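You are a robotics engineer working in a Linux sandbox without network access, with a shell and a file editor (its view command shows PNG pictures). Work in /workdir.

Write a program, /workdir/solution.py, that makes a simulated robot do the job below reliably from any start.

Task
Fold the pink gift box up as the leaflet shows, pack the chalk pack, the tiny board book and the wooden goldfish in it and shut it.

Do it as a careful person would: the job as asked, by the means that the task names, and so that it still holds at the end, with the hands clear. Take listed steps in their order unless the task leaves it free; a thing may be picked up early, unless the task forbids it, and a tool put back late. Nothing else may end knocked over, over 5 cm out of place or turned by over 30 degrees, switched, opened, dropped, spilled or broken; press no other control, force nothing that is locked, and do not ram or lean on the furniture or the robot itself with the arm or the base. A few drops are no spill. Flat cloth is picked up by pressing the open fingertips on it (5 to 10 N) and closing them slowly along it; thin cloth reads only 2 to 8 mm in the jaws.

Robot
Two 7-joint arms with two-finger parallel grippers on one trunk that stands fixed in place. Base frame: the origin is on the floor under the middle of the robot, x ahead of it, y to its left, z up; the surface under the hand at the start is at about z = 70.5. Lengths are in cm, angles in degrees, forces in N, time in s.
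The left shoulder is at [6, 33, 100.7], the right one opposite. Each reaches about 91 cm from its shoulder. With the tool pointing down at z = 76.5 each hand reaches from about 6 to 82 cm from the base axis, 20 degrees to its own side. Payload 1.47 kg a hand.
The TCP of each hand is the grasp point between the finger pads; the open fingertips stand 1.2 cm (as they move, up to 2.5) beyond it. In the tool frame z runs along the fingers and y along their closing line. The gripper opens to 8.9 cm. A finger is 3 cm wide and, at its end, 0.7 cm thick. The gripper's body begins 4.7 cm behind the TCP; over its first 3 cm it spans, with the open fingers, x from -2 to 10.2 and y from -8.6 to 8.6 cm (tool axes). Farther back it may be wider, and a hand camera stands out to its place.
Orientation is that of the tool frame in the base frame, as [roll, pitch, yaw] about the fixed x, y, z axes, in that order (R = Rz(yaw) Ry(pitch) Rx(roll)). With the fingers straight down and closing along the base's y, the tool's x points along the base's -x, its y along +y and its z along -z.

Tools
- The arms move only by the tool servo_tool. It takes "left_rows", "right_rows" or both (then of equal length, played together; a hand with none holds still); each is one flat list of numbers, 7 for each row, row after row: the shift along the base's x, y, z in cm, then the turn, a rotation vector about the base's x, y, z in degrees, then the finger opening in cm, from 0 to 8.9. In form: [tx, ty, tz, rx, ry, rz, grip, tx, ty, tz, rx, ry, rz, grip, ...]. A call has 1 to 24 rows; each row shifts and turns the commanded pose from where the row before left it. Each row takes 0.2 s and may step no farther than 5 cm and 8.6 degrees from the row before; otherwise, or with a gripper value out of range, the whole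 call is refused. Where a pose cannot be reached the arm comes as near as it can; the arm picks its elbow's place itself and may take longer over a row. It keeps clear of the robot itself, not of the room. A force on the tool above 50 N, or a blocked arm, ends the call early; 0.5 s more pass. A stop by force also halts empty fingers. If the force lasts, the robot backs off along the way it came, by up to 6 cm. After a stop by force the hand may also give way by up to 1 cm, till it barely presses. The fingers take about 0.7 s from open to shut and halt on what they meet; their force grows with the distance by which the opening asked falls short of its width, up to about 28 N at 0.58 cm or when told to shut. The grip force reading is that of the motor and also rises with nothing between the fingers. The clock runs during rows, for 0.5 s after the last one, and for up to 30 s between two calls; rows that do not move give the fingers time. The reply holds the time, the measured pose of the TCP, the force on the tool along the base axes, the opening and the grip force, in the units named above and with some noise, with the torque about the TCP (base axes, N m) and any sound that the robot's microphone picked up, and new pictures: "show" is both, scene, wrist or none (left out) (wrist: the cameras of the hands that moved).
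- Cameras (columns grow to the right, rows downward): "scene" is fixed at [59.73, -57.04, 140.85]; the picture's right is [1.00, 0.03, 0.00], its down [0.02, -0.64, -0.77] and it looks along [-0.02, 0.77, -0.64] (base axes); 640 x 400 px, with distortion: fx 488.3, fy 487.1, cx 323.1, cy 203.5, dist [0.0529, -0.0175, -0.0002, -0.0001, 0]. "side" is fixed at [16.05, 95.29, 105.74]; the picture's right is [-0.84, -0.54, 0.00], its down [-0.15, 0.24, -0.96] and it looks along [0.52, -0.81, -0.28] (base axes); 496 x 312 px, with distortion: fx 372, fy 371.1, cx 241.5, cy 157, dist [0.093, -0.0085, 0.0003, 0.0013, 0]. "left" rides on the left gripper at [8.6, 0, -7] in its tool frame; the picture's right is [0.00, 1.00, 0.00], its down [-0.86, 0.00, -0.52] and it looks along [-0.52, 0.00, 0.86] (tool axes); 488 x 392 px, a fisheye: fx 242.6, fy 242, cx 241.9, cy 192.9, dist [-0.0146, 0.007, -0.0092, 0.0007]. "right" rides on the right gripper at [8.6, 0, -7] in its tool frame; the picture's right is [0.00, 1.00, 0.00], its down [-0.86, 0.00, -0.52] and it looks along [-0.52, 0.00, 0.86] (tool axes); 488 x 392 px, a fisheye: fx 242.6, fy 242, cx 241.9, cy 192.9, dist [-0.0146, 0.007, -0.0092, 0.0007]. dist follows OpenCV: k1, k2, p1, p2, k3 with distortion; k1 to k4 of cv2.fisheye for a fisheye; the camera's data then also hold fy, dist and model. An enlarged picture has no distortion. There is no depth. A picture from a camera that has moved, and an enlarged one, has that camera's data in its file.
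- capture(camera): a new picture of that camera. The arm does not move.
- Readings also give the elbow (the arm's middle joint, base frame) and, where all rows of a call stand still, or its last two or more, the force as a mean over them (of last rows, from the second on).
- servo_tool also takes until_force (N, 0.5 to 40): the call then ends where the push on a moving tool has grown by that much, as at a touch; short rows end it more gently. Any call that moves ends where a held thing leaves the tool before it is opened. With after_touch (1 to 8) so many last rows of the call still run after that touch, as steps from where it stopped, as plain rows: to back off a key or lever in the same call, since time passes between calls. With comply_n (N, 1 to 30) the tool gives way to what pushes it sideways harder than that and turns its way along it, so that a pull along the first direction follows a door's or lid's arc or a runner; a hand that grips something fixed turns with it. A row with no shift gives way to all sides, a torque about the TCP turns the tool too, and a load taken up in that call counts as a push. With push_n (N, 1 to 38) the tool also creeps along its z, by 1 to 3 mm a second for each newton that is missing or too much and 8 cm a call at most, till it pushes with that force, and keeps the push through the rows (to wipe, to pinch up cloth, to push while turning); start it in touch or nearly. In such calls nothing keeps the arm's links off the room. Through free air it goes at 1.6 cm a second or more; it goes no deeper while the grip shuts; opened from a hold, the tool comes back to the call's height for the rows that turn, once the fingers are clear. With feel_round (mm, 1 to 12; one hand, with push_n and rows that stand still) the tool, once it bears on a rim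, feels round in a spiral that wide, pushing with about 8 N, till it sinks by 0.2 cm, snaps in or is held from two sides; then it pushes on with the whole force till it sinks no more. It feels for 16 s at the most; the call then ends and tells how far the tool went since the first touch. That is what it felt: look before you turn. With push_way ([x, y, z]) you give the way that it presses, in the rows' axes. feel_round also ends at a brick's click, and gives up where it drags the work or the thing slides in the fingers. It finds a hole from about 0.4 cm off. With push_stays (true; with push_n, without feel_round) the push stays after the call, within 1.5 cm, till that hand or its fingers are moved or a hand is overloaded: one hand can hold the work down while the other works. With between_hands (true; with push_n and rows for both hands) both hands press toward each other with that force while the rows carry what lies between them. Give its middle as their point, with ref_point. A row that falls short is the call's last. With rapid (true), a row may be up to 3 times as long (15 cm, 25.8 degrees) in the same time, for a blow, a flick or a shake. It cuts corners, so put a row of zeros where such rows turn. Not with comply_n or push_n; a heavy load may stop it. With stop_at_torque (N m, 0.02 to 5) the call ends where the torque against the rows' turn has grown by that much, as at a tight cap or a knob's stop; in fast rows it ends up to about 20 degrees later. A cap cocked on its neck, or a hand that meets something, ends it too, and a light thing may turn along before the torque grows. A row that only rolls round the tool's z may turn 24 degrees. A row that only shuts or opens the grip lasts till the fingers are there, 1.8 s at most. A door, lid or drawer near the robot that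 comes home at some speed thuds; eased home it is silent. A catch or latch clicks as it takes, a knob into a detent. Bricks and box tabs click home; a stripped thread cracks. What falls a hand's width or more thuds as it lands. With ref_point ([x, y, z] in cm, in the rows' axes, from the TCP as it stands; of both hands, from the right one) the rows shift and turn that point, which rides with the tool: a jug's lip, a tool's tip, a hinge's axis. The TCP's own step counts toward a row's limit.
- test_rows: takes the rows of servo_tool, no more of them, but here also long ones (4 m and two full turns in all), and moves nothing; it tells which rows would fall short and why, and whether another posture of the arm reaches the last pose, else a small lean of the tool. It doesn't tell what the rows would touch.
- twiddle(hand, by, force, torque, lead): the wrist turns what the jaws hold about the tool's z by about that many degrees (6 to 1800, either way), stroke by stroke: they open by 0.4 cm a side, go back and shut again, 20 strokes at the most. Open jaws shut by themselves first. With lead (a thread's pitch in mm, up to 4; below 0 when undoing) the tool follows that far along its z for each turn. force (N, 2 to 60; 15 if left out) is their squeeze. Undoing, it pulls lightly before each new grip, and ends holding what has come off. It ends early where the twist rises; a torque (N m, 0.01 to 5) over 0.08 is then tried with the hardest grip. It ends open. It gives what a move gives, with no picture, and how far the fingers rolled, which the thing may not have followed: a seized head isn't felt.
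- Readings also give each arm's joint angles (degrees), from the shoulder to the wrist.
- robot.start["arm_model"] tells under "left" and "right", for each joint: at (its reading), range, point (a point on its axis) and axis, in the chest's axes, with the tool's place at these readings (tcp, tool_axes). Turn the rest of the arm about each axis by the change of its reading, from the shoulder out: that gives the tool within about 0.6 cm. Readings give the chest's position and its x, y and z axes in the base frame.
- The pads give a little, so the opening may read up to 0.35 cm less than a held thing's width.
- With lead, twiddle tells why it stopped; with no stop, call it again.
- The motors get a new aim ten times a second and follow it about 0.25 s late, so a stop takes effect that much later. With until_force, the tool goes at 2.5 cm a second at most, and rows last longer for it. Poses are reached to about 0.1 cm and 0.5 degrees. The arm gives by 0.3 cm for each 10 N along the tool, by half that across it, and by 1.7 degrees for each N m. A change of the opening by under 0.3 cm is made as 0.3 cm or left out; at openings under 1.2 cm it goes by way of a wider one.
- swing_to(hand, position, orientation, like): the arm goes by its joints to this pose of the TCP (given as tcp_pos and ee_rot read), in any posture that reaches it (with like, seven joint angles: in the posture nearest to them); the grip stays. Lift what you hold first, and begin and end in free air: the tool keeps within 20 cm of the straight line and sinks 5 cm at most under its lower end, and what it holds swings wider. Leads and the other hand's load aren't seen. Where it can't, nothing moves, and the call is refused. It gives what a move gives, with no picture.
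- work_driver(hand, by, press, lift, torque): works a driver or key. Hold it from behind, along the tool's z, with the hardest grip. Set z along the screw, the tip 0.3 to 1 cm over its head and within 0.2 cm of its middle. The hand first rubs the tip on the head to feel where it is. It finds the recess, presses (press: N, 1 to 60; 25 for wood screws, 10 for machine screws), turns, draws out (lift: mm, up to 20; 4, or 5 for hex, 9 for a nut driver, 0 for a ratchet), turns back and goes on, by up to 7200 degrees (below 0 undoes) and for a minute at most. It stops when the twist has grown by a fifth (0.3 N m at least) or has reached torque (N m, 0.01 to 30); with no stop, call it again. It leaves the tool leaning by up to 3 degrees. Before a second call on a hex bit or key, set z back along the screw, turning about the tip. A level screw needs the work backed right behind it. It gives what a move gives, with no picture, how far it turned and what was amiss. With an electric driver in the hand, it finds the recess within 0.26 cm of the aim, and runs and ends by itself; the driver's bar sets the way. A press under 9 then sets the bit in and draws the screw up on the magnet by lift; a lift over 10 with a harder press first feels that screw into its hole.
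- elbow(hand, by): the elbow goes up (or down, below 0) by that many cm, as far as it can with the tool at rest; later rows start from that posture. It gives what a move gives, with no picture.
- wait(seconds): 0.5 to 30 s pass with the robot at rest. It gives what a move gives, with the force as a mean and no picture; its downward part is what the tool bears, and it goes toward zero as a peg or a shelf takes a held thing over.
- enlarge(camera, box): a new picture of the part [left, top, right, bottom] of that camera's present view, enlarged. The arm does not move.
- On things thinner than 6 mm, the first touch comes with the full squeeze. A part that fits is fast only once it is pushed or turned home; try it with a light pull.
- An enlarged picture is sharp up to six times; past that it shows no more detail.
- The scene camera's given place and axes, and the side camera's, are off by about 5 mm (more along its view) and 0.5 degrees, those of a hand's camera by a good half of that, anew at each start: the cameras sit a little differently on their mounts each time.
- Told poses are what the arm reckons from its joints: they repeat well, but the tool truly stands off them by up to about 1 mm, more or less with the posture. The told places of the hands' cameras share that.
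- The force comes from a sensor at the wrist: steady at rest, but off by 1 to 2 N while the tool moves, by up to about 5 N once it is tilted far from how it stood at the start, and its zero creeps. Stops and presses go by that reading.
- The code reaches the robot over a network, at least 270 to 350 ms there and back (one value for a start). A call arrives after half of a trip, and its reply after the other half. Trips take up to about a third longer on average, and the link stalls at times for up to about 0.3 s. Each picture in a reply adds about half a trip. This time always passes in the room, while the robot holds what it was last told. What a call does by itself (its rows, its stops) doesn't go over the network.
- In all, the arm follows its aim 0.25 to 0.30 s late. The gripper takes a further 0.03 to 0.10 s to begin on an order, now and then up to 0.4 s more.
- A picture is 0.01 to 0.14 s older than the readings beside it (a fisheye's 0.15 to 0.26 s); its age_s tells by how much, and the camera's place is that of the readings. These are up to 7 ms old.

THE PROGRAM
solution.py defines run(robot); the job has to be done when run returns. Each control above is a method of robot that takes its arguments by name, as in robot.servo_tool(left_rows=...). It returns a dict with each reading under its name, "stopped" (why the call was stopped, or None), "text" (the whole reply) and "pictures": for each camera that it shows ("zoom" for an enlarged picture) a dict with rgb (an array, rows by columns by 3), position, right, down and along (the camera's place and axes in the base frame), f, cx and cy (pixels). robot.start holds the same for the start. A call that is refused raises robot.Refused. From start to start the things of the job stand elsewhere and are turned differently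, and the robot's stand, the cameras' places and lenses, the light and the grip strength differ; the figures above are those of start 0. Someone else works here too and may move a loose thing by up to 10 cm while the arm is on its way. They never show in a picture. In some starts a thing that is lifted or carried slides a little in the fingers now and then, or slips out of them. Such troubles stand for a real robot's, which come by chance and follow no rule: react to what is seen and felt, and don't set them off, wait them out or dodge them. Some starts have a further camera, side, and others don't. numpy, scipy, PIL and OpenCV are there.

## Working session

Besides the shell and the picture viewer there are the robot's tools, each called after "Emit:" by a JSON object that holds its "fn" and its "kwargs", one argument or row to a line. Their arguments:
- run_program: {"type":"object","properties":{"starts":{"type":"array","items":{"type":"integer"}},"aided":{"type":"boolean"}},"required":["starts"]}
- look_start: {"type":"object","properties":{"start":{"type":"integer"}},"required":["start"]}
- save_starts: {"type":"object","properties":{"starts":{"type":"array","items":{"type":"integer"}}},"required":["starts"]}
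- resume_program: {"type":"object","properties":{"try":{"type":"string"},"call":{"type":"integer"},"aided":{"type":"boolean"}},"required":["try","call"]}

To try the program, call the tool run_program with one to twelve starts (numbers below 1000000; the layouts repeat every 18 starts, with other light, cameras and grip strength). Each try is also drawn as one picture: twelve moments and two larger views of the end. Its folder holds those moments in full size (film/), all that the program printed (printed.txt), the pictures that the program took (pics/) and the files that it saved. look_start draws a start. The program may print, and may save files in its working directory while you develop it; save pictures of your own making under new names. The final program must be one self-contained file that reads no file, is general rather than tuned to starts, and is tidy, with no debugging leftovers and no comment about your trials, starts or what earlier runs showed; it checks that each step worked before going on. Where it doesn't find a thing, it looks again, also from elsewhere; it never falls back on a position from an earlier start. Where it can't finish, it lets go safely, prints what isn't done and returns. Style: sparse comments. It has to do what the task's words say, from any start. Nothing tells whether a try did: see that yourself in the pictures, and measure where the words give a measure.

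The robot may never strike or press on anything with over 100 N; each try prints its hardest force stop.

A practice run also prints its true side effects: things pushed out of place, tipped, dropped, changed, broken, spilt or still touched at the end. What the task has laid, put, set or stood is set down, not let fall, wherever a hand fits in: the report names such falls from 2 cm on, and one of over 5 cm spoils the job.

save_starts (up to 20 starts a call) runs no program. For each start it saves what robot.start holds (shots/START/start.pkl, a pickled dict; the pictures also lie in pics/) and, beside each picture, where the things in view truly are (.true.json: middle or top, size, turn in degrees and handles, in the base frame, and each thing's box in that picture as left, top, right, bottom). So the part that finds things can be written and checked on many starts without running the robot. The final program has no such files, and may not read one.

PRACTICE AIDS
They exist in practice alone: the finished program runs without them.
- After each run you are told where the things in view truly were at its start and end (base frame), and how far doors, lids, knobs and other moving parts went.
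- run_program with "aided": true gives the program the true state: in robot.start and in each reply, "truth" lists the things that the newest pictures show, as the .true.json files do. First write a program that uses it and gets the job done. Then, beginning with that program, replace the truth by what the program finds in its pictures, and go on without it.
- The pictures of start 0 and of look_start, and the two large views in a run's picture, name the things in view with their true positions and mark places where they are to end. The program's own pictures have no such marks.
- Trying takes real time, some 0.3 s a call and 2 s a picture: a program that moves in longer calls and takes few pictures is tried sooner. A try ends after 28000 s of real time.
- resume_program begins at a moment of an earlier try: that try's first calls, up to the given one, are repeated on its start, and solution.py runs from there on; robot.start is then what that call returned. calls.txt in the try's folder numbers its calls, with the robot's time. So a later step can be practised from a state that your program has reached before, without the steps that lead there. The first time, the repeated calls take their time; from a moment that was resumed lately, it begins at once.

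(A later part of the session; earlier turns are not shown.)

```bash
cd /workdir && cat src/b_sight.py src/c_ways.py
```

```text
# ---------------------------------------------------------------- pictures

CELL = 0.25
CORNER = vec(25, -55)
GROUND = np.stack(np.meshgrid(np.arange(25, 105, CELL), np.arange(-55, 75, CELL), [0.0], indexing="ij"), -1)[:, :, 0]


def sample(image, pixels):
    flat = pixels.reshape(-1, pixels.shape[-2], 2).astype(np.float32)
    return cv2.remap(image, flat[..., 0], flat[..., 1], cv2.INTER_LINEAR).reshape(pixels.shape[:-1] + image.shape[2:])


def pinkness(rgb):
    r, g, b = np.moveaxis(np.log(rgb + 3), -1, 0)
    return r + b - 2 * g


class View:
    """A hand camera's picture; `mount` is the shift and turn by which that camera is off its told place."""

    def __init__(self, picture, mount):
        self.picture, self.mount = picture, mount
        self.rgb = cv2.GaussianBlur(picture["rgb"].astype(np.float32), (0, 0), 0.7)
        self.axes = Rotation.from_matrix(np.array([picture[k] for k in ("right", "down", "along")]).T).as_matrix()
        self.centre, self.focal = vec(picture["cx"], picture["cy"]), vec(picture["f"], picture["fy"])
        rows, columns = np.indices(self.rgb.shape[:2])
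        x, y = (columns - self.centre[0]) / self.focal[0], (rows - self.centre[1]) / self.focal[1]
        between_fingers = (np.abs(x) < 0.28) & (y < 0.56)
        self.open = ((np.hypot(x, y) < 0.98) & ((y < 0.11) | between_fingers)).astype(np.float32)

    @property
    def position(self):
        return self.picture["position"] + self.axes @ self.mount[:3]

    def project(self, points):
        local = (points - self.position) @ (self.axes @ rot(self.mount[3:]))
        radius = np.hypot(local[..., 0], local[..., 1]) + 1e-9
        angle = np.arctan2(radius, local[..., 2])
        bent = np.minimum(angle, 1.2)
        angle = angle * (1 + bent ** 2 * np.polyval(self.picture["dist"][::-1], bent ** 2))
        return self.centre + self.focal * local[..., :2] * (angle / radius)[..., None]

    def from_above(self, height):
        """The picture laid on a level plane, and where it shows that plane."""
        pixels = self.project(GROUND + height * Z)
        return sample(self.rgb, pixels), sample(self.open, pixels) > 0.99


def cells(points):
    index = np.round((points[..., :2] - CORNER) / CELL).astype(int)
    return tuple(np.clip(index[..., i], 0, GROUND.shape[i] - 1) for i in (0, 1))


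def stamp(outlines, yaw, radius):
    mask, n = np.zeros((2 * radius + 1,) * 2, np.uint8), radius
    for outline in outlines:
        points = np.asarray(outline) @ rot(yaw * Z)[:2, :2].T / CELL + n
        cv2.fillPoly(mask, [np.round(points[:, ::-1] * 16).astype(np.int32)], 1, shift=4)
    return mask.astype(np.float32)


def match(evidence, outlines, yaws, rim):
    """Where a flat shape lies best: evidence for it inside, against it in a rim all round. Returns x, y, yaw, score."""
    radius = int((max(np.linalg.norm(o, axis=1).max() for o in outlines) + rim) / CELL) + 2
    padded, best = np.pad(evidence.astype(np.float32), radius), (0, 0, 0, -1)
    for yaw in yaws:
        inside = stamp(outlines, yaw, radius)
        around = cv2.dilate(inside, np.ones((int(2 * rim / CELL) + 1,) * 2)) - inside
        scores = cv2.matchTemplate(padded, (inside / inside.sum() - around / around.sum()) / 2, cv2.TM_CCORR)
        at = np.unravel_index(scores.argmax(), scores.shape)
        if scores[at] > best[3]:
            best = (*GROUND[at][:2], yaw, scores[at])
    return vec(*best)


def rectangle(length, width):
    return np.array([(1, 1), (-1, 1), (-1, -1), (1, -1)]) * (length / 2, width / 2)


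TRAY_SHAPE = rectangle(27, 20)


def find_blank(views):
    evidence = np.zeros(GROUND.shape[:2])
    for view in views:
        rgb, seen = view.from_above(TABLE + CARD)
        evidence += seen * np.clip((pinkness(rgb) - 0.08) / 0.1, -1, 1)
    outlines = [panel[3] for panel in PANELS.values()]
    yaw = match(np.clip(evidence, -1, 1), outlines, range(-180, 180, 8), 2.0)[2]
    found = match(np.clip(evidence, -1, 1), outlines, yaw + np.arange(-5, 6), 2.0)
    return found[:3] if found[3] > 0.65 else None


def footprint(outlines, place, rim=0.0):
    mask = np.zeros(GROUND.shape[:2], np.uint8)
    for outline in outlines:
        points = (np.asarray(outline) @ rot(place[2] * Z)[:2, :2].T + place[:2] - CORNER) / CELL
        cv2.fillPoly(mask, [np.round(points[:, ::-1] * 16).astype(np.int32)], 1, shift=4)
    return distance_to(mask > 0) <= rim


def distance_to(mask):
    return cv2.distanceTransform((~mask).astype(np.uint8), cv2.DIST_L2, 5) * CELL


class Room:
    """The table's near edge, the tray, and how far each spot is from the tray and from other things."""

    def __init__(self, views, place):
        flat = [panel[3] for panel in PANELS.values()]
        blank = footprint(flat, place, 1.5)
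        tint, seen = self.off_table_colour(views, footprint(flat, place, 5) & ~blank & (GROUND[..., 0] > place[0] - 4))
        lighter = np.where(seen & ~blank, np.clip(tint[..., 0], 0, 0.25), np.nan)[:, np.abs(GROUND[0, :, 1] - place[1]) < 30]
        rows = np.array([np.median(row[~np.isnan(row)]) if (~np.isnan(row)).sum() > 20 else 0.25 for row in lighter])
        steps = np.convolve(np.pad(rows, 6, "edge"), [-1] * 6 + [0] + [1] * 6, "valid")
        self.edge = GROUND[np.argmax(steps * (GROUND[:, 0, 0] < place[0])), 0, 0]
        table = seen & ~blank & (GROUND[..., 0] > self.edge + 1)
        odd = np.clip(np.linalg.norm(tint, axis=-1) / 0.06 - 1, -1, 1)
        self.tray = match(table * odd - 0.5 * blank, [TRAY_SHAPE], range(0, 180, 3), 1.5)
        tray = footprint([TRAY_SHAPE], self.tray, 0.3)
        things = table & (np.linalg.norm(tint, axis=-1) > 0.13) & ~footprint([TRAY_SHAPE], self.tray, 2.5)
        self.from_things = distance_to(cv2.morphologyEx(things.astype(np.uint8), cv2.MORPH_OPEN, np.ones((5, 5))) > 0)
        self.from_tray = distance_to(tray) - distance_to(~tray)

    @staticmethod
    def off_table_colour(views, table):
        """Each spot's colour against that of the table, from the view that is nearest to it."""
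        total, weight = np.zeros(GROUND.shape[:2] + (2,)), np.zeros(GROUND.shape[:2] + (1,))
        for view in views:
            rgb, seen = view.from_above(TABLE)
            rgb = cv2.GaussianBlur(rgb, (0, 0), 1.2)
            colour = np.stack([pinkness(rgb), np.log((rgb[..., 0] + 3) / (rgb[..., 1] + 3))], -1)
            if (seen & table).sum() > 300:
                nearness = seen[..., None] * (40 / np.linalg.norm(GROUND + TABLE * Z - view.position, axis=-1, keepdims=True)) ** 12
                total += (colour - np.median(colour[seen & table], axis=0)) * nearness
                weight += nearness
        return total / (weight + 1e-12), weight[..., 0] > 0

    def clearance(self, points):
        """How far points in the base frame are from other things, and the low ones from the tray with its toys."""
        at = cells(points)
        return np.minimum(self.from_things[at] - 1, np.maximum(self.from_tray[at], points[..., 2] - TRAY - 1.7))


def toy_mask(toy, rgb):
    r, g, b = np.moveaxis(np.log(rgb + 3), -1, 0)
    if toy == "chalk pack":
        return (b - r > 0.25) & (b - g > 0.1)
    return (r - g > 0.38) & (g - b > 0.45) if toy == "wooden goldfish" else (g - r > 0.25) & (g - b > 0.2)


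def find_toy(toy, view, floor, where):
    """Middle, heading of the long side, length and width of a toy that lies on this floor, within the mask `where`."""
    length, width, height = TOYS[toy]
    rgb, seen = view.from_above(floor + height / 2)
    mask = cv2.morphologyEx((toy_mask(toy, rgb) & seen).astype(np.uint8), cv2.MORPH_CLOSE, np.ones((3, 3)))
    whole, best = distance_to(~seen) > 0.5, (0.55, None)
    for contour in cv2.findContours(mask, cv2.RETR_EXTERNAL, cv2.CHAIN_APPROX_NONE)[0]:
        at = contour[:, 0, 1], contour[:, 0, 0]
        if len(contour) < 30 or not whole[at].all() or where[at].mean() < 0.6:
            continue
        middle, sides, yaw = cv2.minAreaRect(GROUND[at][:, :2].astype(np.float32))
        misfit = abs(np.log(max(sides) / (length + 0.3))) + abs(np.log(max(min(sides), 0.1) / (width + 0.3)))
        if misfit < best[0]:
            best = (misfit, vec(*middle, yaw + 90 * (sides[1] > sides[0]), max(sides), min(sides)))
    return best[1]


# ---------------------------------------------------------------- ways of the fingertips (box frame, left side)

HIGH = 26.0
BESIDE, ABOVE, LOW = vec(-99, 19, 12), vec(-99, -99, HIGH), vec(-99, -99, 12)
FINGERTIPS = np.array([(x * a, y * b, z) for a in (1, -1) for b in (1, -1) for x, y, z in (
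    (1.2, 0.65, 0), (1.48, 0.65, -0.12), (1.6, 0.65, -0.4), (0.7, 1.3, -1.0))])


def between(keys, steps=6):
    return [key for a, b in zip(keys, keys[1:]) for key in np.linspace(a, b, steps, endpoint=False)] + [keys[-1]]


def porch(pose, by, side):
    """The way in to a pose: from at least so far out and up as `side` says, then along the fingers."""
    near = backed(pose, by)
    return [shifted(near, np.maximum(0, side - tips_of(near))), near]


def poke(point, normal, R):
    """Shut fingers that touch a face at this point."""
    return tips_at(point - normal * np.max(FINGERTIPS @ R.T @ normal), R, 0.0)


def pad_behind(edge, along, normal, R, grip, depth, outward):
    """The outer pad behind a panel's edge, with the fingertip `depth` past that edge."""
    if R[:, 2] @ normal < 0:
        return tips_at(edge + depth * R[:, 2], R, grip, outward)
    return tips_at(edge - depth * along - 1.3 * abs(R[:, 0] @ normal) * normal, R, grip, outward)


def look_pose(around, height=33.0, away=21.0, lean=18.0):
    R = tool(around, lean, around)
    return away * heading(around) + height * Z - R @ vec(8.6, 0, -7), R, 8.9


def holder_pose(u, v, camera):
    """Shut fingers, leaning out to the side, that stand on the card at (u, v)."""
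    return tips_at(vec(u, v - 0.5, CARD + 0.42), tool(camera, 40, 90), 0.0)


PARK = tips_at(vec(0, 24, HIGH + 2), tool(90, 20, 90), 0.0)
DRAG = tips_at(vec(1, 2, CARD), tool(90), 8.4)
HOLD_BEHIND = holder_pose(2.8, 1.5, 0)
HOLD_FLOOR = holder_pose(-1.2, 2, 180)
HOLD_SIDE = holder_pose(0, 14.2, 210)
CLAMP = tips_at(vec(-5.4, 4.2, 3.2), tool(90, 30, 90), 0.0)
SEAT = tips_at(vec(-1, 8.5, 6.2), tool(90), 0.0)
BACKING = poke(vec(5.54, 0, 4.3), -U, tool(-30, 60, 55))
LID_PRESS = tips_at(vec(-3.6, 0, 6.1), tool(90), 0.0)


def front_way(a):
    edge, axes = outside_at("front", {"front": a}, -11.15, 3.5)
    R = rot(-np.interp(a, [0, 45, 90], [30, 15, 0]) * V) @ rot(-np.interp(a, [45, 100], [0, 15]) * U) @ tool(90)
    grip = np.interp(a, [60, 110], [5.5, 3.0])
    return pad_behind(edge, -axes[:, 0], axes[:, 2], R, grip, np.interp(a, [0, 45], [2.0, 1.3]), -U)


WING_EDGE, WING_OUTWARD = vec(20.2, 10.2, 0), vec(0.948, 0.317, 0)


def prise_way(lid, past):
    """Shut fingers flat against the wing's edge, `past` beyond it."""
    point, _ = outside_at("left wing", {"lid": lid}, *(WING_EDGE - past * WING_OUTWARD)[:2])
    return poke(point, -WING_OUTWARD, tool(108.5))


def back_lift_way(a, lid):
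    """The outer pad under the flap's left edge; it turns to stay flat on that edge."""
    edge, _ = outside_at("flap", {"back": a, "lid": lid}, np.interp(a, [0, 62], [23.5, 24.5]), 7.2)
    R = rot(-34 * U) @ tool(-np.degrees(np.arctan2(sind(34) * sind(a + lid), cosd(a + lid))))
    return tips_at(edge + min(2.6, (edge[2] - 0.55) / cosd(34)) * R[:, 2], R, 4.0, U + V)


def back_way(a, lid, u, lean=0.0):
    """Shut fingers behind the lid with their tips at u; short of upright their side meets the flap's edge."""
    edge, axes = outside_at("lid", {"back": a, "lid": lid}, 26.75, -2)
    R = tool(0, lean, 0)
    if a + lid + lean < 90:
        return tips_at(edge + R @ vec(1.6, 0, 27.15 - u), R, 0.0)
    return poke(edge - (26.75 - u) * axes[:, 0], axes[:, 2], R)


def ear_way(wall, wall_angle, b):
    """Shut fingers low on the ear, where their push hardly tilts its wall."""
    ear, front = "left " + wall + " ear", wall == "front"
    point, axes = outside_at(ear, {wall: wall_angle, ear: b}, -7.4 if front else 7.1, 12.1)
    toward = np.interp(b, [90, 150], [110, 95]) if front else np.interp(b, [0, 70, 150], [62, 118, 128])
    return poke(point, axes[:, 2], tool(20, 48, toward))


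def lid_grip(back, lid, out=0):
    """The pads on the lid from above; they lie across its crease with the flap."""
    point, axes = outside_at("lid", {"back": back, "lid": lid}, 20.4, 3.3)
    R = rot(-(back + lid - 90) * V) @ tool(90, out, 90)
    return tips_at(point + CARD / 2 * axes[:, 2], R, CARD)


def side_tool(out, forward):
    return rot(-out * U) @ rot(-forward * V) @ tool(0)


def side_angles(a, b):
    top = np.interp(b, [0, 26, 48, 115, 162, 180], [0, 14, 27, 97, 97, 82])
    return {"left outer": a, "left top": top, "left inner": b - top}


def side_way(a, b, depth):
    """The outer pad behind the inner wall, with the outer wall raised by a and the inner one by b more."""
    edge, axes = outside_at("left inner", side_angles(a, b), -1.5, 20.82)
    R = side_tool(38, np.interp(a, [40, 85], [0, 15]))
    return pad_behind(edge, axes[:, 1], axes[:, 2], R, 5.0, depth, V)


SIDE_KEYS = [(7, 8, 2.0), (20, 14, 2.2), (40, 20, 2.6), (90, 25, 3.0), (90, 67, 2.55), (90, 110, 2.1)]


def side_fork_way(a, b):
    """The inner finger rolls the inner wall over while the outer one backs the outer wall."""
    reach = np.interp(b, [90, 150, 180], [2.8, 4.2, 3.55])
    point, axes = outside_at("left inner", side_angles(a, b), -1.5, 15.31 + reach)
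    out = np.interp(a + b, [140, 180, 225], [36, 25, 0])
    R = side_tool(out, np.interp(out, [10, 36], [24, 15]))
    point = point - 1.3 * abs(R[:, 0] @ axes[:, 2]) * axes[:, 2]
    outer = np.interp(b, [50, 90, 120, 180], [10.4, 9.4, 9.15, 8.97]) + 8 * cosd(a)
    return tips_at(point, R, min(4.5, (outer - point[1]) / cosd(out)), -V)


def stow_pose(u, v, height, lean, grip):
    return tips_at(vec(u, v, height), tool(180, lean, 180), grip)


def wing_way(back, lid, b):
    point, axes = outside_at("left wing", {"back": back, "lid": lid, "left wing": b}, 17.3, 11.4)
    toward = np.interp(b, [0, 70, 160], [70, 110, 135])
    return poke(point, axes[:, 2], tool(toward + 180, 68, toward))


def flap_grip(back, lid, f):
    """From the side, so that bending the flap only rolls the wrist."""
    point, axes = outside_at("flap", {"back": back, "lid": lid, "flap": f}, 25.5, 4.5)
    R = rot(-(back + lid + f - 90) * V) @ tool(90, 82, 90)
    return tips_at(point + CARD / 2 * axes[:, 2], R, CARD)


FLAP_KEYS = [(2.6, 20.5), (2.4, 19.3), (1.3, 17.8), (0.5, 16.4), (0.2, 15.4), (-0.1, 14.6)]
WEDGE_KEYS = [(16, 108, 2.5, 4.2, 15), (18, 109, 2.7, 4.2, 15), (30, 110, 4.2, 4.1, 8), (45, 111, 5.5, 4.0, 0),
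              (56, 111, 5.5, 4.0, 0), (62, 111, 5.5, 3.9, 0), (67, 110, 5.5, 3.6, 0)]
LID_KEYS = [(67, 15, 5.8, 5.5), (69, 12, 7.0, 5.5), (76, 5, 7.5, 5.2), (83, 0, 7.5, 4.5)]


def flap_way(u, z):
    """The front finger presses the flap down; the back one waits behind the lid."""
    return tips_at(vec(u, 1.15, z), tool(90, 15, 90), 7.0, -U)


def wedge_way(lid, flap, on_lid, on_flap, out):
    """One fingertip on the lid and one on the flap, each so far from the crease between them."""
    angles = {"back": 90, "lid": lid, "flap": flap}
    a, b = outside_at("lid", angles, 21.55 - on_lid, 1)[0], outside_at("flap", angles, 21.55 + on_flap, 1)[0]
    tilt = rot(-np.degrees(np.arctan2(a[2] - b[2], a[0] - b[0])) * V)
    return tips_at(a + tilt @ Z * 1.25 * sind(out), tilt @ tool(90, out, 90), np.linalg.norm(a - b), U)


def lid_way(lid, lean, grip, on_lid):
    point, _ = outside_at("lid", {"back": 90, "lid": lid}, 21.55 - on_lid, 1)
    return tips_at(point, rot(-lean * V) @ tool(90), grip, U)


# ---------------------------------------------------------------- where the box has to lie for each step

class Needs:
    """Poses of the working hand and of the other one, and spots (u, v) that must be on the table or past its edge."""

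    def __init__(self, work, other, on_table=((-5.4, 4.2), (-5.4, -4.2)), off_table=()):
        self.work, self.other = work, other
        self.on_table, self.off_table = (np.array([(*p, 0) for p in spots]).reshape(-1, 3) for spots in (on_table, off_table))
        self.clamped = any(pose is CLAMP for pose in other)

    def ways(self, s):
        return [(hand, way) for hand, way in ((s, self.work), (-s, self.other)) if way]

    def lack_of_room(self, s, places, room, margin):
        body = np.array([(0, 1, 2.4), (0, -1, 2.4), (0, 8.6, -6), (0, -8.6, -6), (10.4, 0, -8), (0, 0, -20)])
        points = [pose[0] + (body + np.outer([1, -1, 0, 0, 0, 0], V) * pose[2] / 2) @ pose[1].T
                  for pose in (Box(0, 0, 0).world(way, hand) for hand, way in self.ways(s)) for pose in pose]
        lack = np.maximum(0, 1.8 + margin - room.clearance(placed(np.concatenate(points) - TABLE * Z, places)).min(1))
        on, off = (placed(spots * (1, s, 1), places)[..., 0] - room.edge for spots in (self.on_table, self.off_table))
        return lack + np.maximum(0, 0.3 + 0.7 * margin - on).sum(1) + np.maximum(0, off + 0.9 + 0.9 * margin).sum(1)

    def lack_of_reach(self, s, places, arms, margin):
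        return sum(arms[hand].shortfall([pose for place in places for pose in Box(*place).world(way, hand)], 0.7 + 1.8 * margin)
                   .reshape(len(places), -1).max(1) for hand, way in self.ways(s))


def placed(points, places):
    """Points of the box frame in the base frame, for each of several places of the box."""
    turns = Rotation.from_euler("z", places[:, 2:], degrees=True).as_matrix()
    return points @ turns.mT + np.c_[places[:, :2], np.full(len(places), TABLE)][:, None]


def entered(way, by, side):
    return porch(way[0], by, side) + way


CLAMPING = entered([CLAMP], 9, BESIDE)
FOR_FRONT = Needs(entered([shifted(front_way(0), -2 * U)] + [front_way(a) for a in (45, 90, 148)], 2, LOW),
                  entered([HOLD_BEHIND], 6, BESIDE), on_table=[(-3.5, 0)], off_table=[(-10, 1.9), (-10, 5.1)])
FOR_BACK = Needs(entered([prise_way(0, -2.5)], 0, LOW) + entered([shifted(back_lift_way(0, 12), 2.5 * V), back_lift_way(63, 35)], 0, LOW)
                 + entered([shifted(back_way(28, 18, 23), 3 * U), back_way(128, 33, 25.4)], 0, ABOVE)
                 + entered([shifted(back_way(74, 18, 12, 20), 3 * U), back_way(143, 18, 11.6, 5)], 0, ABOVE),
                 entered([HOLD_FLOOR], 6, BESIDE) + entered([HOLD_SIDE], 6, BESIDE), on_table=[(-4.5, -2), (-2, -14.2)])
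FOR_EARS = Needs([pose for wall in ("back", "front") for pose in entered([ear_way(wall, 85, b) for b in (-20, 30, 90, 158)], 7, BESIDE)],
                 CLAMPING)
FOR_SIDE = Needs(entered([shifted(side_way(*SIDE_KEYS[0]), V)] + [side_way(*key) for key in SIDE_KEYS[2:]], 5, BESIDE)
                 + [side_fork_way(25, 57), side_fork_way(90, 120), side_fork_way(90, 180), SEAT]
                 + entered([lid_grip(75, 18), lid_grip(98, -20)], 9, ABOVE), CLAMPING)
FOR_PACKING = Needs([stow_pose(0.7, v, z, lean, 5) for v, lean in ((-3.2, 10), (3.2, 10), (0, 20)) for z in (1.2, 9)], [])
FOR_WING = Needs(entered([wing_way(90, 0, b) for b in (-25, 70, 165)], 7, BESIDE), entered([lid_grip(90, 0, 30)], 9, ABOVE))
FOR_SHUTTING = Needs(entered([flap_grip(90, 0, 0), flap_grip(90, 0, 92)], 9, BESIDE)
                     + entered([flap_way(*FLAP_KEYS[0]), wedge_way(*WEDGE_KEYS[-1]), LID_PRESS], 4.5, ABOVE),
                     entered([shifted(BACKING, 2 * U)], 6, BESIDE), on_table=[(-6, 9), (-6, -9)])
```

```bash
cd /workdir && cat src/d_ops.py
```

```text
# ---------------------------------------------------------------- looking, holding and shifting the box

class Bench:
    def __init__(self, robot):
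        self.bot = Robot(robot)
        self.mounts = {s: np.zeros(6) for s in HAND}
        self.box = self.room = None
        self.holder, self.held_at = None, None

    def go(self, s, way, **options):
        return self.bot.move(s, self.box.world(way, s), **options)

    def glide(self, s, pose, **options):
        self.bot.glide(s, self.box.world([pose], s)[0], **options)

    def planned(self, s):
        p, R, grip = self.bot.aim[s]
        M = np.eye(3) if s > 0 else FLIP
        return M @ self.box.local(p), M @ self.box.axes.T @ R @ M, grip

    def direction(self, s, way):
        return (self.box.axes @ (way * (1, s, 1))).tolist()

    def reaches(self, s, way, box=None, margin=0.7):
        return not self.bot.arms[s].shortfall((box or self.box).world(way, s), margin).any()

    def park(self, s):
        _, v, z = tips_of(self.planned(s))
        if s != self.holder and (v < 21 or z < HIGH - 1):
            self.glide(s, opened(PARK, self.bot.aim[s][2]))

    def enter(self, s, pose, by, side):
        """Brings the hand from up high to `by` short of the pose."""
        far, near = porch(pose, by, side)
        self.park(-s)
        if side is BESIDE:
            self.park(s)
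        self.bot.straighten(s)
        self.glide(s, far)
        self.go(s, [near])
        self.bot.settle(s)

    def leave(self, s, by, side):
        self.go(s, porch(self.planned(s), by, side)[::-1], step=2.0)
        self.bot.settle(s)
        if side is BESIDE:
            self.park(s)

    def touch_down(self, s, pose, side, force=4.0):
        """Lowers the fingers from above until they touch, at about this pose."""
        self.enter(s, shifted(pose, 2.5 * Z), 3.5 * (side is BESIDE), side)
        early = self.go(s, [shifted(pose, 2.5 * Z), shifted(pose, 0.7 * Z)], until_force=8)
        if early or not self.go(s, [shifted(pose, -0.8 * Z)], step=0.15, until_force=force):
            raise Failed("the fingers touch at the wrong height")

    def press(self, s, force, rows=8):
        self.bot.stay(s, rows, push_n=force, push_way=[0, 0, -1], push_stays=True)

    def ease(self, s):
        """Takes the downward push off without letting go."""
        self.bot.move(s, [shifted(self.bot.aim[s], 0.03 * max(0, self.bot.force(s)[2]) * Z)], step=0.3)
        self.bot.settle(s)

    def holds(self, s, pose):
        if self.holder == s and self.held_at is pose:
            return True
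        self.let_go()
        return False

    def hold_down(self, s, pose, force):
        if self.holds(s, pose):
            return
        self.touch_down(s, pose, BESIDE)
        self.holder, self.held_at, slack = s, pose, np.zeros(3)
        for rows in (10, 4, 4):
            self.bot.move(s, [shifted(self.bot.aim[s], slack)], rest=rows, push_n=force, push_way=[0, 0, -1], push_stays=True)
            slack = self.bot.force(s) * (1, 1, 0) / 35
            if np.linalg.norm(slack) < 0.04:
                break
        self.look_while_held()

    def pinch(self, s, pose, opening, side):
        """Takes a panel by its faces."""
        self.enter(s, opened(pose, opening), 9, side)
        if self.go(s, [opened(pose, opening)], step=1.5, until_force=8):
            raise Failed("the fingers meet something on their way in")
        self.bot.move(s, [opened(self.bot.aim[s], g) for g in span(opening, 1.4, 0.5)])
        self.bot.grip(s, 0.0)
        if not 0.1 < self.bot.pose(s)[2] < 0.7:
            raise Failed("the card isn't between the fingers")

    def clamp(self, s):
        """Holds the box by its front wall."""
        if not self.holds(s, CLAMP):
            self.pinch(s, CLAMP, 3.5, BESIDE)
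            self.holder, self.held_at = s, CLAMP
            self.box.angles["front"] = 90
            self.look_while_held()

    def look_while_held(self):
        self.look()
        if np.linalg.norm(self.planned(self.holder)[0] - self.held_at[0]) > 2.0:
            raise Failed("the box isn't where it was")

    def let_go(self):
        s, pose = self.holder, self.held_at
        if s is None:
            return
        self.holder = self.held_at = None
        if self.bot.pose(s)[2] > 0.1:
            self.bot.grip(s, 3.5 if pose is CLAMP else 5.0)
        self.bot.move(s, [shifted(self.bot.aim[s], 1.5 * Z)], step=0.5)
        self.leave(s, 9 if self.bot.pose(s)[2] > 1 else 5, BESIDE)

    def retreat(self):
        """Takes both hands off the box, whatever they were doing."""
        for s in sorted(HAND, key=lambda s: s == self.holder):
            try:
                if s == self.holder:
                    self.let_go()
                elif tips_of(self.planned(s))[2] < HIGH - 1:
                    if 0.1 < self.bot.pose(s)[2] and self.bot.aim[s][2] < self.bot.pose(s)[2] - 0.1:
                        self.bot.grip(s, min(8.9, self.bot.pose(s)[2] + 2.5))
                    self.leave(s, 8, ABOVE)
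            except Failed:
                self.bot.settle(s)

    def survey(self):
        views = [View(self.bot.reading["pictures"][name], self.mounts[s]) for s, name in HAND.items()]
        for s in HAND:
            p, R, _ = self.bot.aim[s]
            self.bot.move(s, [(vec(p[0], p[1], TABLE + 37), R, 8.9)])
        for x, y in ((54, 38), (46, 48), (62, 28)):
            for s in HAND:
                self.bot.swing(s, (vec(x, y if s > 0 else y - 48, TABLE + 37), tool(90 * s), 8.9))
            views += [self.view(s) for s in HAND]
            place = find_blank(views)
            if place is not None:
                self.box, self.room = Box(*place), Room(views, place)
                return
            views = []
        raise Failed("the flat box isn't to be seen")

    def view(self, s):
        self.bot.stay(s, 1)
        return View(self.bot.call("capture", camera=HAND[s])["pictures"][HAND[s]], self.mounts[s])

    def views_from(self, s, choices):
        for around in choices:
            if self.reaches(s, [look_pose(around)]):
                self.glide(s, look_pose(around))
                return [self.view(s)]
        return []

    def look(self, *hands):
        free = hands or [s for s in HAND if s != self.holder]
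        views = [view for s in free for view in self.views_from(s, (125, 110, 95, 140, 80))]
        if len(views) < 2:
            views += [view for s in free for view in self.views_from(s, (70, 85, 55, 150))]
        self.update(views)

    def plan(self, needs, sides):
        """The working side and the place to which the box has to go first, if any."""
        now, outline = self.box.place, self.box.outline()

        def lack(s, places, margin):
            return needs.lack_of_room(s, places, self.room, margin) + needs.lack_of_reach(s, places, self.bot.arms, margin)

        here = {s: lack(s, now[None], 0)[0] for s in sides}
        if min(here.values()) == 0:
            return min(sides, key=here.get), None
        places = np.array([(self.room.edge + x, y, yaw) for x in np.arange(4.5, 17) for y in range(4, 42, 2) for yaw in range(-36, 37, 6)])
        least = min(0.8, self.room.clearance(self.box.point(outline)).min())
        crowded = sum(np.maximum(0, wanted - self.room.clearance(placed(outline, now + (places - now) * f)).min(1))
                      for f, wanted in ((0.25, least), (0.5, least), (0.75, least), (1, 2.0)))
        effort = np.linalg.norm(places[:, :2] - now[:2], axis=1) / 20 + (abs(places[:, 2] - now[2]) + abs(places[:, 2])) / 80
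        best = (np.inf, None, None)
        for s in sides:
            cost = effort + 0.5 * sides.index(s) + 5 * (crowded + needs.lack_of_room(s, places, self.room, 1))
            for batch in np.array_split(np.argsort(cost)[:1600], 20):
                if cost[batch[0]] >= best[0]:
                    break
                total = cost[batch] + 5 * needs.lack_of_reach(s, places[batch], self.bot.arms, 1)
                if total.min() < best[0]:
                    best = (total.min(), s, places[batch[total.argmin()]])
        _, s, goal = best
        return s, goal if lack(s, goal[None], 0)[0] < here[s] - 0.1 else None

    def bring(self, needs, *sides):
        """Shifts the box to where both hands can do a step; returns the side that is to work."""
        for _ in range(4):
            s, goal = self.plan(needs, sides)
            if goal is None:
                return s
            if self.box.angles["front"] < 60:
                self.drag(goal)
            else:
                hands = [self.holder] * (self.held_at is CLAMP) + [-s] * needs.clamped
                able = [h for h in hands if all(self.reaches(h, [CLAMP], box) for box in (self.box, Box(*goal)))]
                self.slide((able + [1])[0], goal)
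            self.look()
        raise Failed("the box doesn't go where it is needed")

    def way_to(self, s, goal):
        """The hand's way that takes the box along to the goal."""
        start, pose = self.box.place, self.planned(s)
        return [Box(*(start + (goal - start) * f)).world([pose], s)[0] for f in span(0, 1, 0.2)[1:]]

    def drag(self, goal):
        self.let_go()
        self.touch_down(1, DRAG, LOW)
        push = dict(push_n=12, push_way=[0, 0, -1])
        self.bot.stay(1, 5, **push)
        self.bot.move(1, self.way_to(1, goal + (goal - self.box.place) * (0.05, 0.05, 0.15)), step=0.7, turn=2.5, rest=2, **push)
        self.box.place = goal
        self.bot.move(1, [shifted(self.bot.aim[1], 1.5 * Z)], step=0.5)
        self.leave(1, 0, LOW)

    def slide(self, s, goal):
        self.clamp(s)
        self.ease(s)
        self.bot.move(s, self.way_to(s, goal), step=1.0, turn=3.0)
        self.box.place = goal


# ---------------------------------------------------------------- the steps of the job

SLOTS = {"chalk pack": (2.9, 0.0), "wooden goldfish": (-3.2, 0.0), "tiny board book": (-0.3, 0.9)}


class Job(Bench):
    def __init__(self, robot):
        super().__init__(robot)
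        self.seated, self.toys, self.packed = set(), {}, {}

    def angle(self, s, *parts):
        return sum(self.box.angles[HAND[s] + " " + part] for part in parts)

    def expect(self, angles):
        """What a step is to change; the next look starts from these angles and searches them anew."""
        self.box.angles.update(angles)
        self.box.unsure |= set(angles)

    def wait(self, seconds):
        self.bot.call("wait", seconds=seconds)

    def fold_front(self):
        s = self.bring(FOR_FRONT, -1, 1)
        self.hold_down(-s, HOLD_BEHIND, 22)
        first = max(0, self.box.angles["front"] - 20)
        outside = shifted(front_way(first), -2 * U)
        self.expect({"front": 83})
        self.enter(s, outside, 2, LOW)
        self.go(s, [outside] + [front_way(a) for a in span(first, 148, 5)], step=0.65, rest=2)
        self.wait(20)
        self.go(s, [front_way(a) for a in span(148, 70, 6)], step=0.6)
        self.leave(s, 5, LOW)

    def prise_lid(self, force):
        """Lifts the lid by friction on its wing's edge until its crease keeps a bend."""
        s = self.bring(FOR_BACK, 1, -1)
        self.hold_down(-s, HOLD_FLOOR, 22)
        self.touch_down(s, prise_way(0, -0.8), LOW, force=2.5)
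        off = (self.planned(s)[0] - prise_way(0, -0.8)[0])[2] * Z - 0.03 * Z
        self.expect({"lid": 13})
        self.go(s, [shifted(prise_way(0, past), off) for past in (-0.8, 0.3)], step=0.2)

        def push(lid):
            return dict(push_n=force, push_way=self.direction(s, -rot(-lid * V) @ WING_OUTWARD))

        self.bot.stay(s, 6, **push(0))
        self.bot.aim[s] = self.box.world([prise_way(0, 0.3)], s)[0]
        for lid in (0, 17, 34):
            self.go(s, [prise_way(lid + more, 0.3) for more in (8.5, 17)], step=0.3, **push(lid + 8.5))
            if np.linalg.norm(self.bot.force(s)) < 2:
                break
        self.go(s, [shifted(self.planned(s), 3.5 * WING_OUTWARD)], step=0.5)
        self.leave(s, 0, LOW + 4 * Z)

    def lift_back(self):
        s = self.bring(FOR_BACK, 1, -1)
        self.hold_down(-s, HOLD_FLOOR, 22)
        back, lid = self.box.angles["back"], self.box.angles["lid"]
        way = [back_lift_way(a, lid + min(20, (a - back) * 4 / 3)) for a in span(back, 63, 3)]
        outside = shifted(way[0], 2.5 * V)
        self.expect({"back": 28, "lid": 17})
        self.enter(s, shifted(outside, 1.5 * Z), 0, LOW)
        self.go(s, [outside, way[0]], step=0.5)
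        self.go(s, way, step=1.0, rest=2)
        self.go(s, way[:len(way) // 4:-1], step=1.2)
        self.go(s, [shifted(self.planned(s), 5 * V)])
        self.leave(s, 0, LOW + 9 * Z)

    def push_back(self):
        """First by the flap's edge, where the fingers get behind; once it stands, low down and far over."""
        s = self.bring(FOR_BACK, 1, -1)
        self.hold_down(-s, HOLD_SIDE, 26)
        back, lid = self.box.angles["back"], self.box.angles["lid"]
        if back < 60:
            keys = [(back, lid, 23.0, 0), (60, lid + 15, 23.6, 0), (95, lid + 15, 24.4, 0), (128, lid + 15, 25.4, 0)]
        else:
            keys = [(back, lid, 12, max(15, 112 - back - lid)), (100, lid, 12, 15), (143, lid, 11.6, 5)]
        way = [back_way(*key) for key in between(keys, 11)]
        self.expect({"back": 74 if back < 60 else 86, "lid": lid})
        self.enter(s, shifted(way[0], 3 * U), 0, ABOVE)
        self.go(s, way, step=1.3, rest=2)
        self.wait(5 if back < 60 else 20)
        self.go(s, [pose for pose in way[::-1] if pose[0][0] < 9] + [shifted(way[0], 2 * U)], step=1.3)
        self.leave(s, 0, ABOVE)

    def steady(self, needs, s):
        self.bring(needs, s)
        self.clamp(-s)
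        self.press(-s, 11)

    def fold_ear(self, s, wall, top):
        self.steady(FOR_EARS, s)
        lean, first = self.box.angles[wall], self.angle(s, wall + " ear") - 20
        self.expect({HAND[s] + " " + wall + " ear": 90, "back": self.box.angles["back"]})
        self.enter(s, ear_way(wall, lean, first), 7, BESIDE)
        self.go(s, [ear_way(wall, lean, first)], step=1.5)
        self.go(s, [ear_way(wall, lean, b) for b in span(first, top, 8)], step=0.7, rest=2)
        self.wait(10)
        self.go(s, [ear_way(wall, lean, b) for b in span(top, 65, 8)], step=0.7)
        self.leave(s, 8, BESIDE)

    def square_lid(self, s, more):
        """Stands the back wall upright and straightens the lid, so that neither is in the side wall's way."""
        self.steady(FOR_SIDE, s)
        now = self.box.angles["back"], self.box.angles["lid"]
        over = 98 + more * (now[0] < 82), -20 - more * (sum(now) > 92)
        self.expect({"back": 83, "lid": -2})
        self.pinch(s, lid_grip(*now), 7.0, ABOVE)
        self.go(s, [opened(lid_grip(*key), 0.0) for key in between([now, over], 10)], step=0.4, turn=2, rest=4)
        self.wait(5)
        self.go(s, [opened(lid_grip(88, -3), 0.0)], step=0.4, turn=2, rest=2)
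        self.bot.grip(s, 5.0)
        self.leave(s, 9, ABOVE)

    def raise_side(self, s):
        """The holding hand tips the box, so that the other one gets a finger under the side."""
        self.steady(FOR_SIDE, s)
        a, b = self.angle(s, "outer"), self.angle(s, "top", "inner")
        keys = [key for key in SIDE_KEYS if key[0] > a + 5]
        way = [side_way(*key) for key in between([(a - 8, b, 2.0)] * (a > 12) + keys, 8)]
        self.expect({HAND[s] + " " + part: value for part, value in (("outer", 51), ("top", 44), ("inner", 10))})
        self.enter(s, shifted(way[0], V), 5, BESIDE)
        if a <= 12:
            self.ease(-s)
            level, pivot = self.planned(-s), (9.0 if self.angle(-s, "outer") > 60 else 20.8) * V
            tip = rot(-np.degrees(2.9 / (20.8 + pivot[1])) * U)
            self.go(-s, [(pivot + tip @ (level[0] - pivot), tip @ level[1], 0.0)], step=0.3, turn=1, rest=2)
        self.go(s, [shifted(way[0], V), way[0]], step=0.7)
        if a <= 12:
            self.go(-s, [level], step=0.3, turn=1)
            self.press(-s, 11)
        self.go(s, way, step=0.6)
        self.go(s, [shifted(self.planned(s), vec(0, v, 5)) for v in (3, 14)], step=1.2)
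        self.leave(s, 0, BESIDE)

    def roll_side(self, s):
        self.steady(FOR_SIDE, s)
        a, b = self.angle(s, "outer"), self.angle(s, "top", "inner") + 3
        keys = [(a - 25, b), (a, b), (90, b + 15), (90, 180)]
        self.expect({HAND[s] + " " + part: value for part, value in (("outer", 90), ("top", 80), ("inner", 100))})
        self.enter(s, side_fork_way(*keys[0]), 5, BESIDE)
        self.go(s, [side_fork_way(*key) for key in between(keys[:3])], step=0.7)
        self.go(s, [side_fork_way(90, x) for x in span(b + 15, 180, 4)], step=0.4, rest=2)
        self.bot.grip(s, 3.0)
        self.leave(s, 7, BESIDE)

    def seat_side(self, s, force):
        """Presses the top of the side wall until its tabs are down in their slots."""
        self.steady(FOR_SIDE, s)
        self.touch_down(s, SEAT, BESIDE)
        self.bot.stay(s, 14, push_n=force, push_way=[0, 0, -1])
        home = tips_of(self.bot.pose(s))[2] - TABLE < 6.15
        self.bot.move(s, [shifted(self.bot.aim[s], 2 * Z)], step=0.5)
        self.leave(s, 4, BESIDE)
        if home:
            self.seated.add(s)
            self.box.angles.update({HAND[s] + " top": 90, HAND[s] + " inner": 90})

    def fold_wing(self, s, top):
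        self.bring(FOR_WING, s)
        if self.holder != -s or self.held_at is CLAMP:
            self.let_go()
            pose = lid_grip(self.box.angles["back"], self.box.angles["lid"], 30)
            self.pinch(-s, pose, 7.0, ABOVE)
            self.holder, self.held_at = -s, pose
            self.look_while_held()
        back, lid, first = self.box.angles["back"], self.box.angles["lid"], self.angle(s, "wing") - 25
        self.expect({HAND[s] + " wing": 92})
        self.enter(s, wing_way(back, lid, first), 7, BESIDE)
        self.go(s, [wing_way(back, lid, first)], step=1.5)
        self.go(s, [wing_way(back, lid, b) for b in span(first, top, 8)], step=0.7, rest=2)
        self.wait(10)
        self.go(s, [wing_way(back, lid, b) for b in span(top, 65, 8)], step=0.7)
        self.leave(s, 8, BESIDE)

    def back_up(self):
        """One hand stands behind the back wall; returns the other."""
        s = self.bring(FOR_SHUTTING, -1, 1)
        if not self.holds(-s, BACKING):
            self.look()
            self.enter(-s, shifted(BACKING, 2 * U), 6, BESIDE)
            self.go(-s, [shifted(BACKING, 2 * U), shifted(BACKING, 0.5 * U)], step=1.5)
            self.go(-s, [BACKING], step=0.3)
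            self.holder, self.held_at = -s, BACKING
            self.look_while_held()
        return s

    def bend_flap(self, top):
        s = self.back_up()
        back, lid, now = (self.box.angles[name] for name in ("back", "lid", "flap"))
        self.expect({"flap": 47, "lid": lid})
        self.pinch(s, flap_grip(back, lid, now), 6.0, BESIDE)
        self.go(s, [opened(flap_grip(back, lid, f), 0.0) for f in span(now, top, 4)], turn=4, rest=2)
        self.wait(5)
        self.go(s, [opened(flap_grip(back, lid, f), 0.0) for f in span(top, top - 44, 5)], turn=5)
        self.bot.grip(s, 2.0)
        self.leave(s, 9, BESIDE)

    def tuck(self):
        """Brings the lid down with its flap held in, until the flap is inside the front wall."""
        s = self.back_up()
        self.expect({"flap": 97, "lid": 82})
        self.enter(s, flap_way(*FLAP_KEYS[0]), 4.5, ABOVE)
        self.go(s, [flap_way(*FLAP_KEYS[0])], step=1.5)
        self.go(s, [flap_way(*key) for key in FLAP_KEYS], step=0.4)
        self.go(s, [wedge_way(*key) for key in between(WEDGE_KEYS, 5)], step=0.4, turn=3)
        self.go(s, [lid_way(*key) for key in between(LID_KEYS, 5)], step=0.4, turn=3, rest=2)
        self.go(s, [shifted(self.planned(s), 1.5 * Z)], step=0.5)
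        self.leave(s, 0, ABOVE)

    def press_lid(self):
        s = self.back_up()
        self.expect({"flap": 88, "lid": 91})
        self.enter(s, shifted(LID_PRESS, 5 * Z), 0, ABOVE)
        self.go(s, [shifted(LID_PRESS, -0.3 * Z)], step=0.3, until_force=9)
        self.bot.stay(s, 10, push_n=10, push_way=[0, 0, -1])
        self.bot.move(s, [shifted(self.bot.aim[s], 2 * Z)], step=0.5)
        self.leave(s, 0, ABOVE)
```

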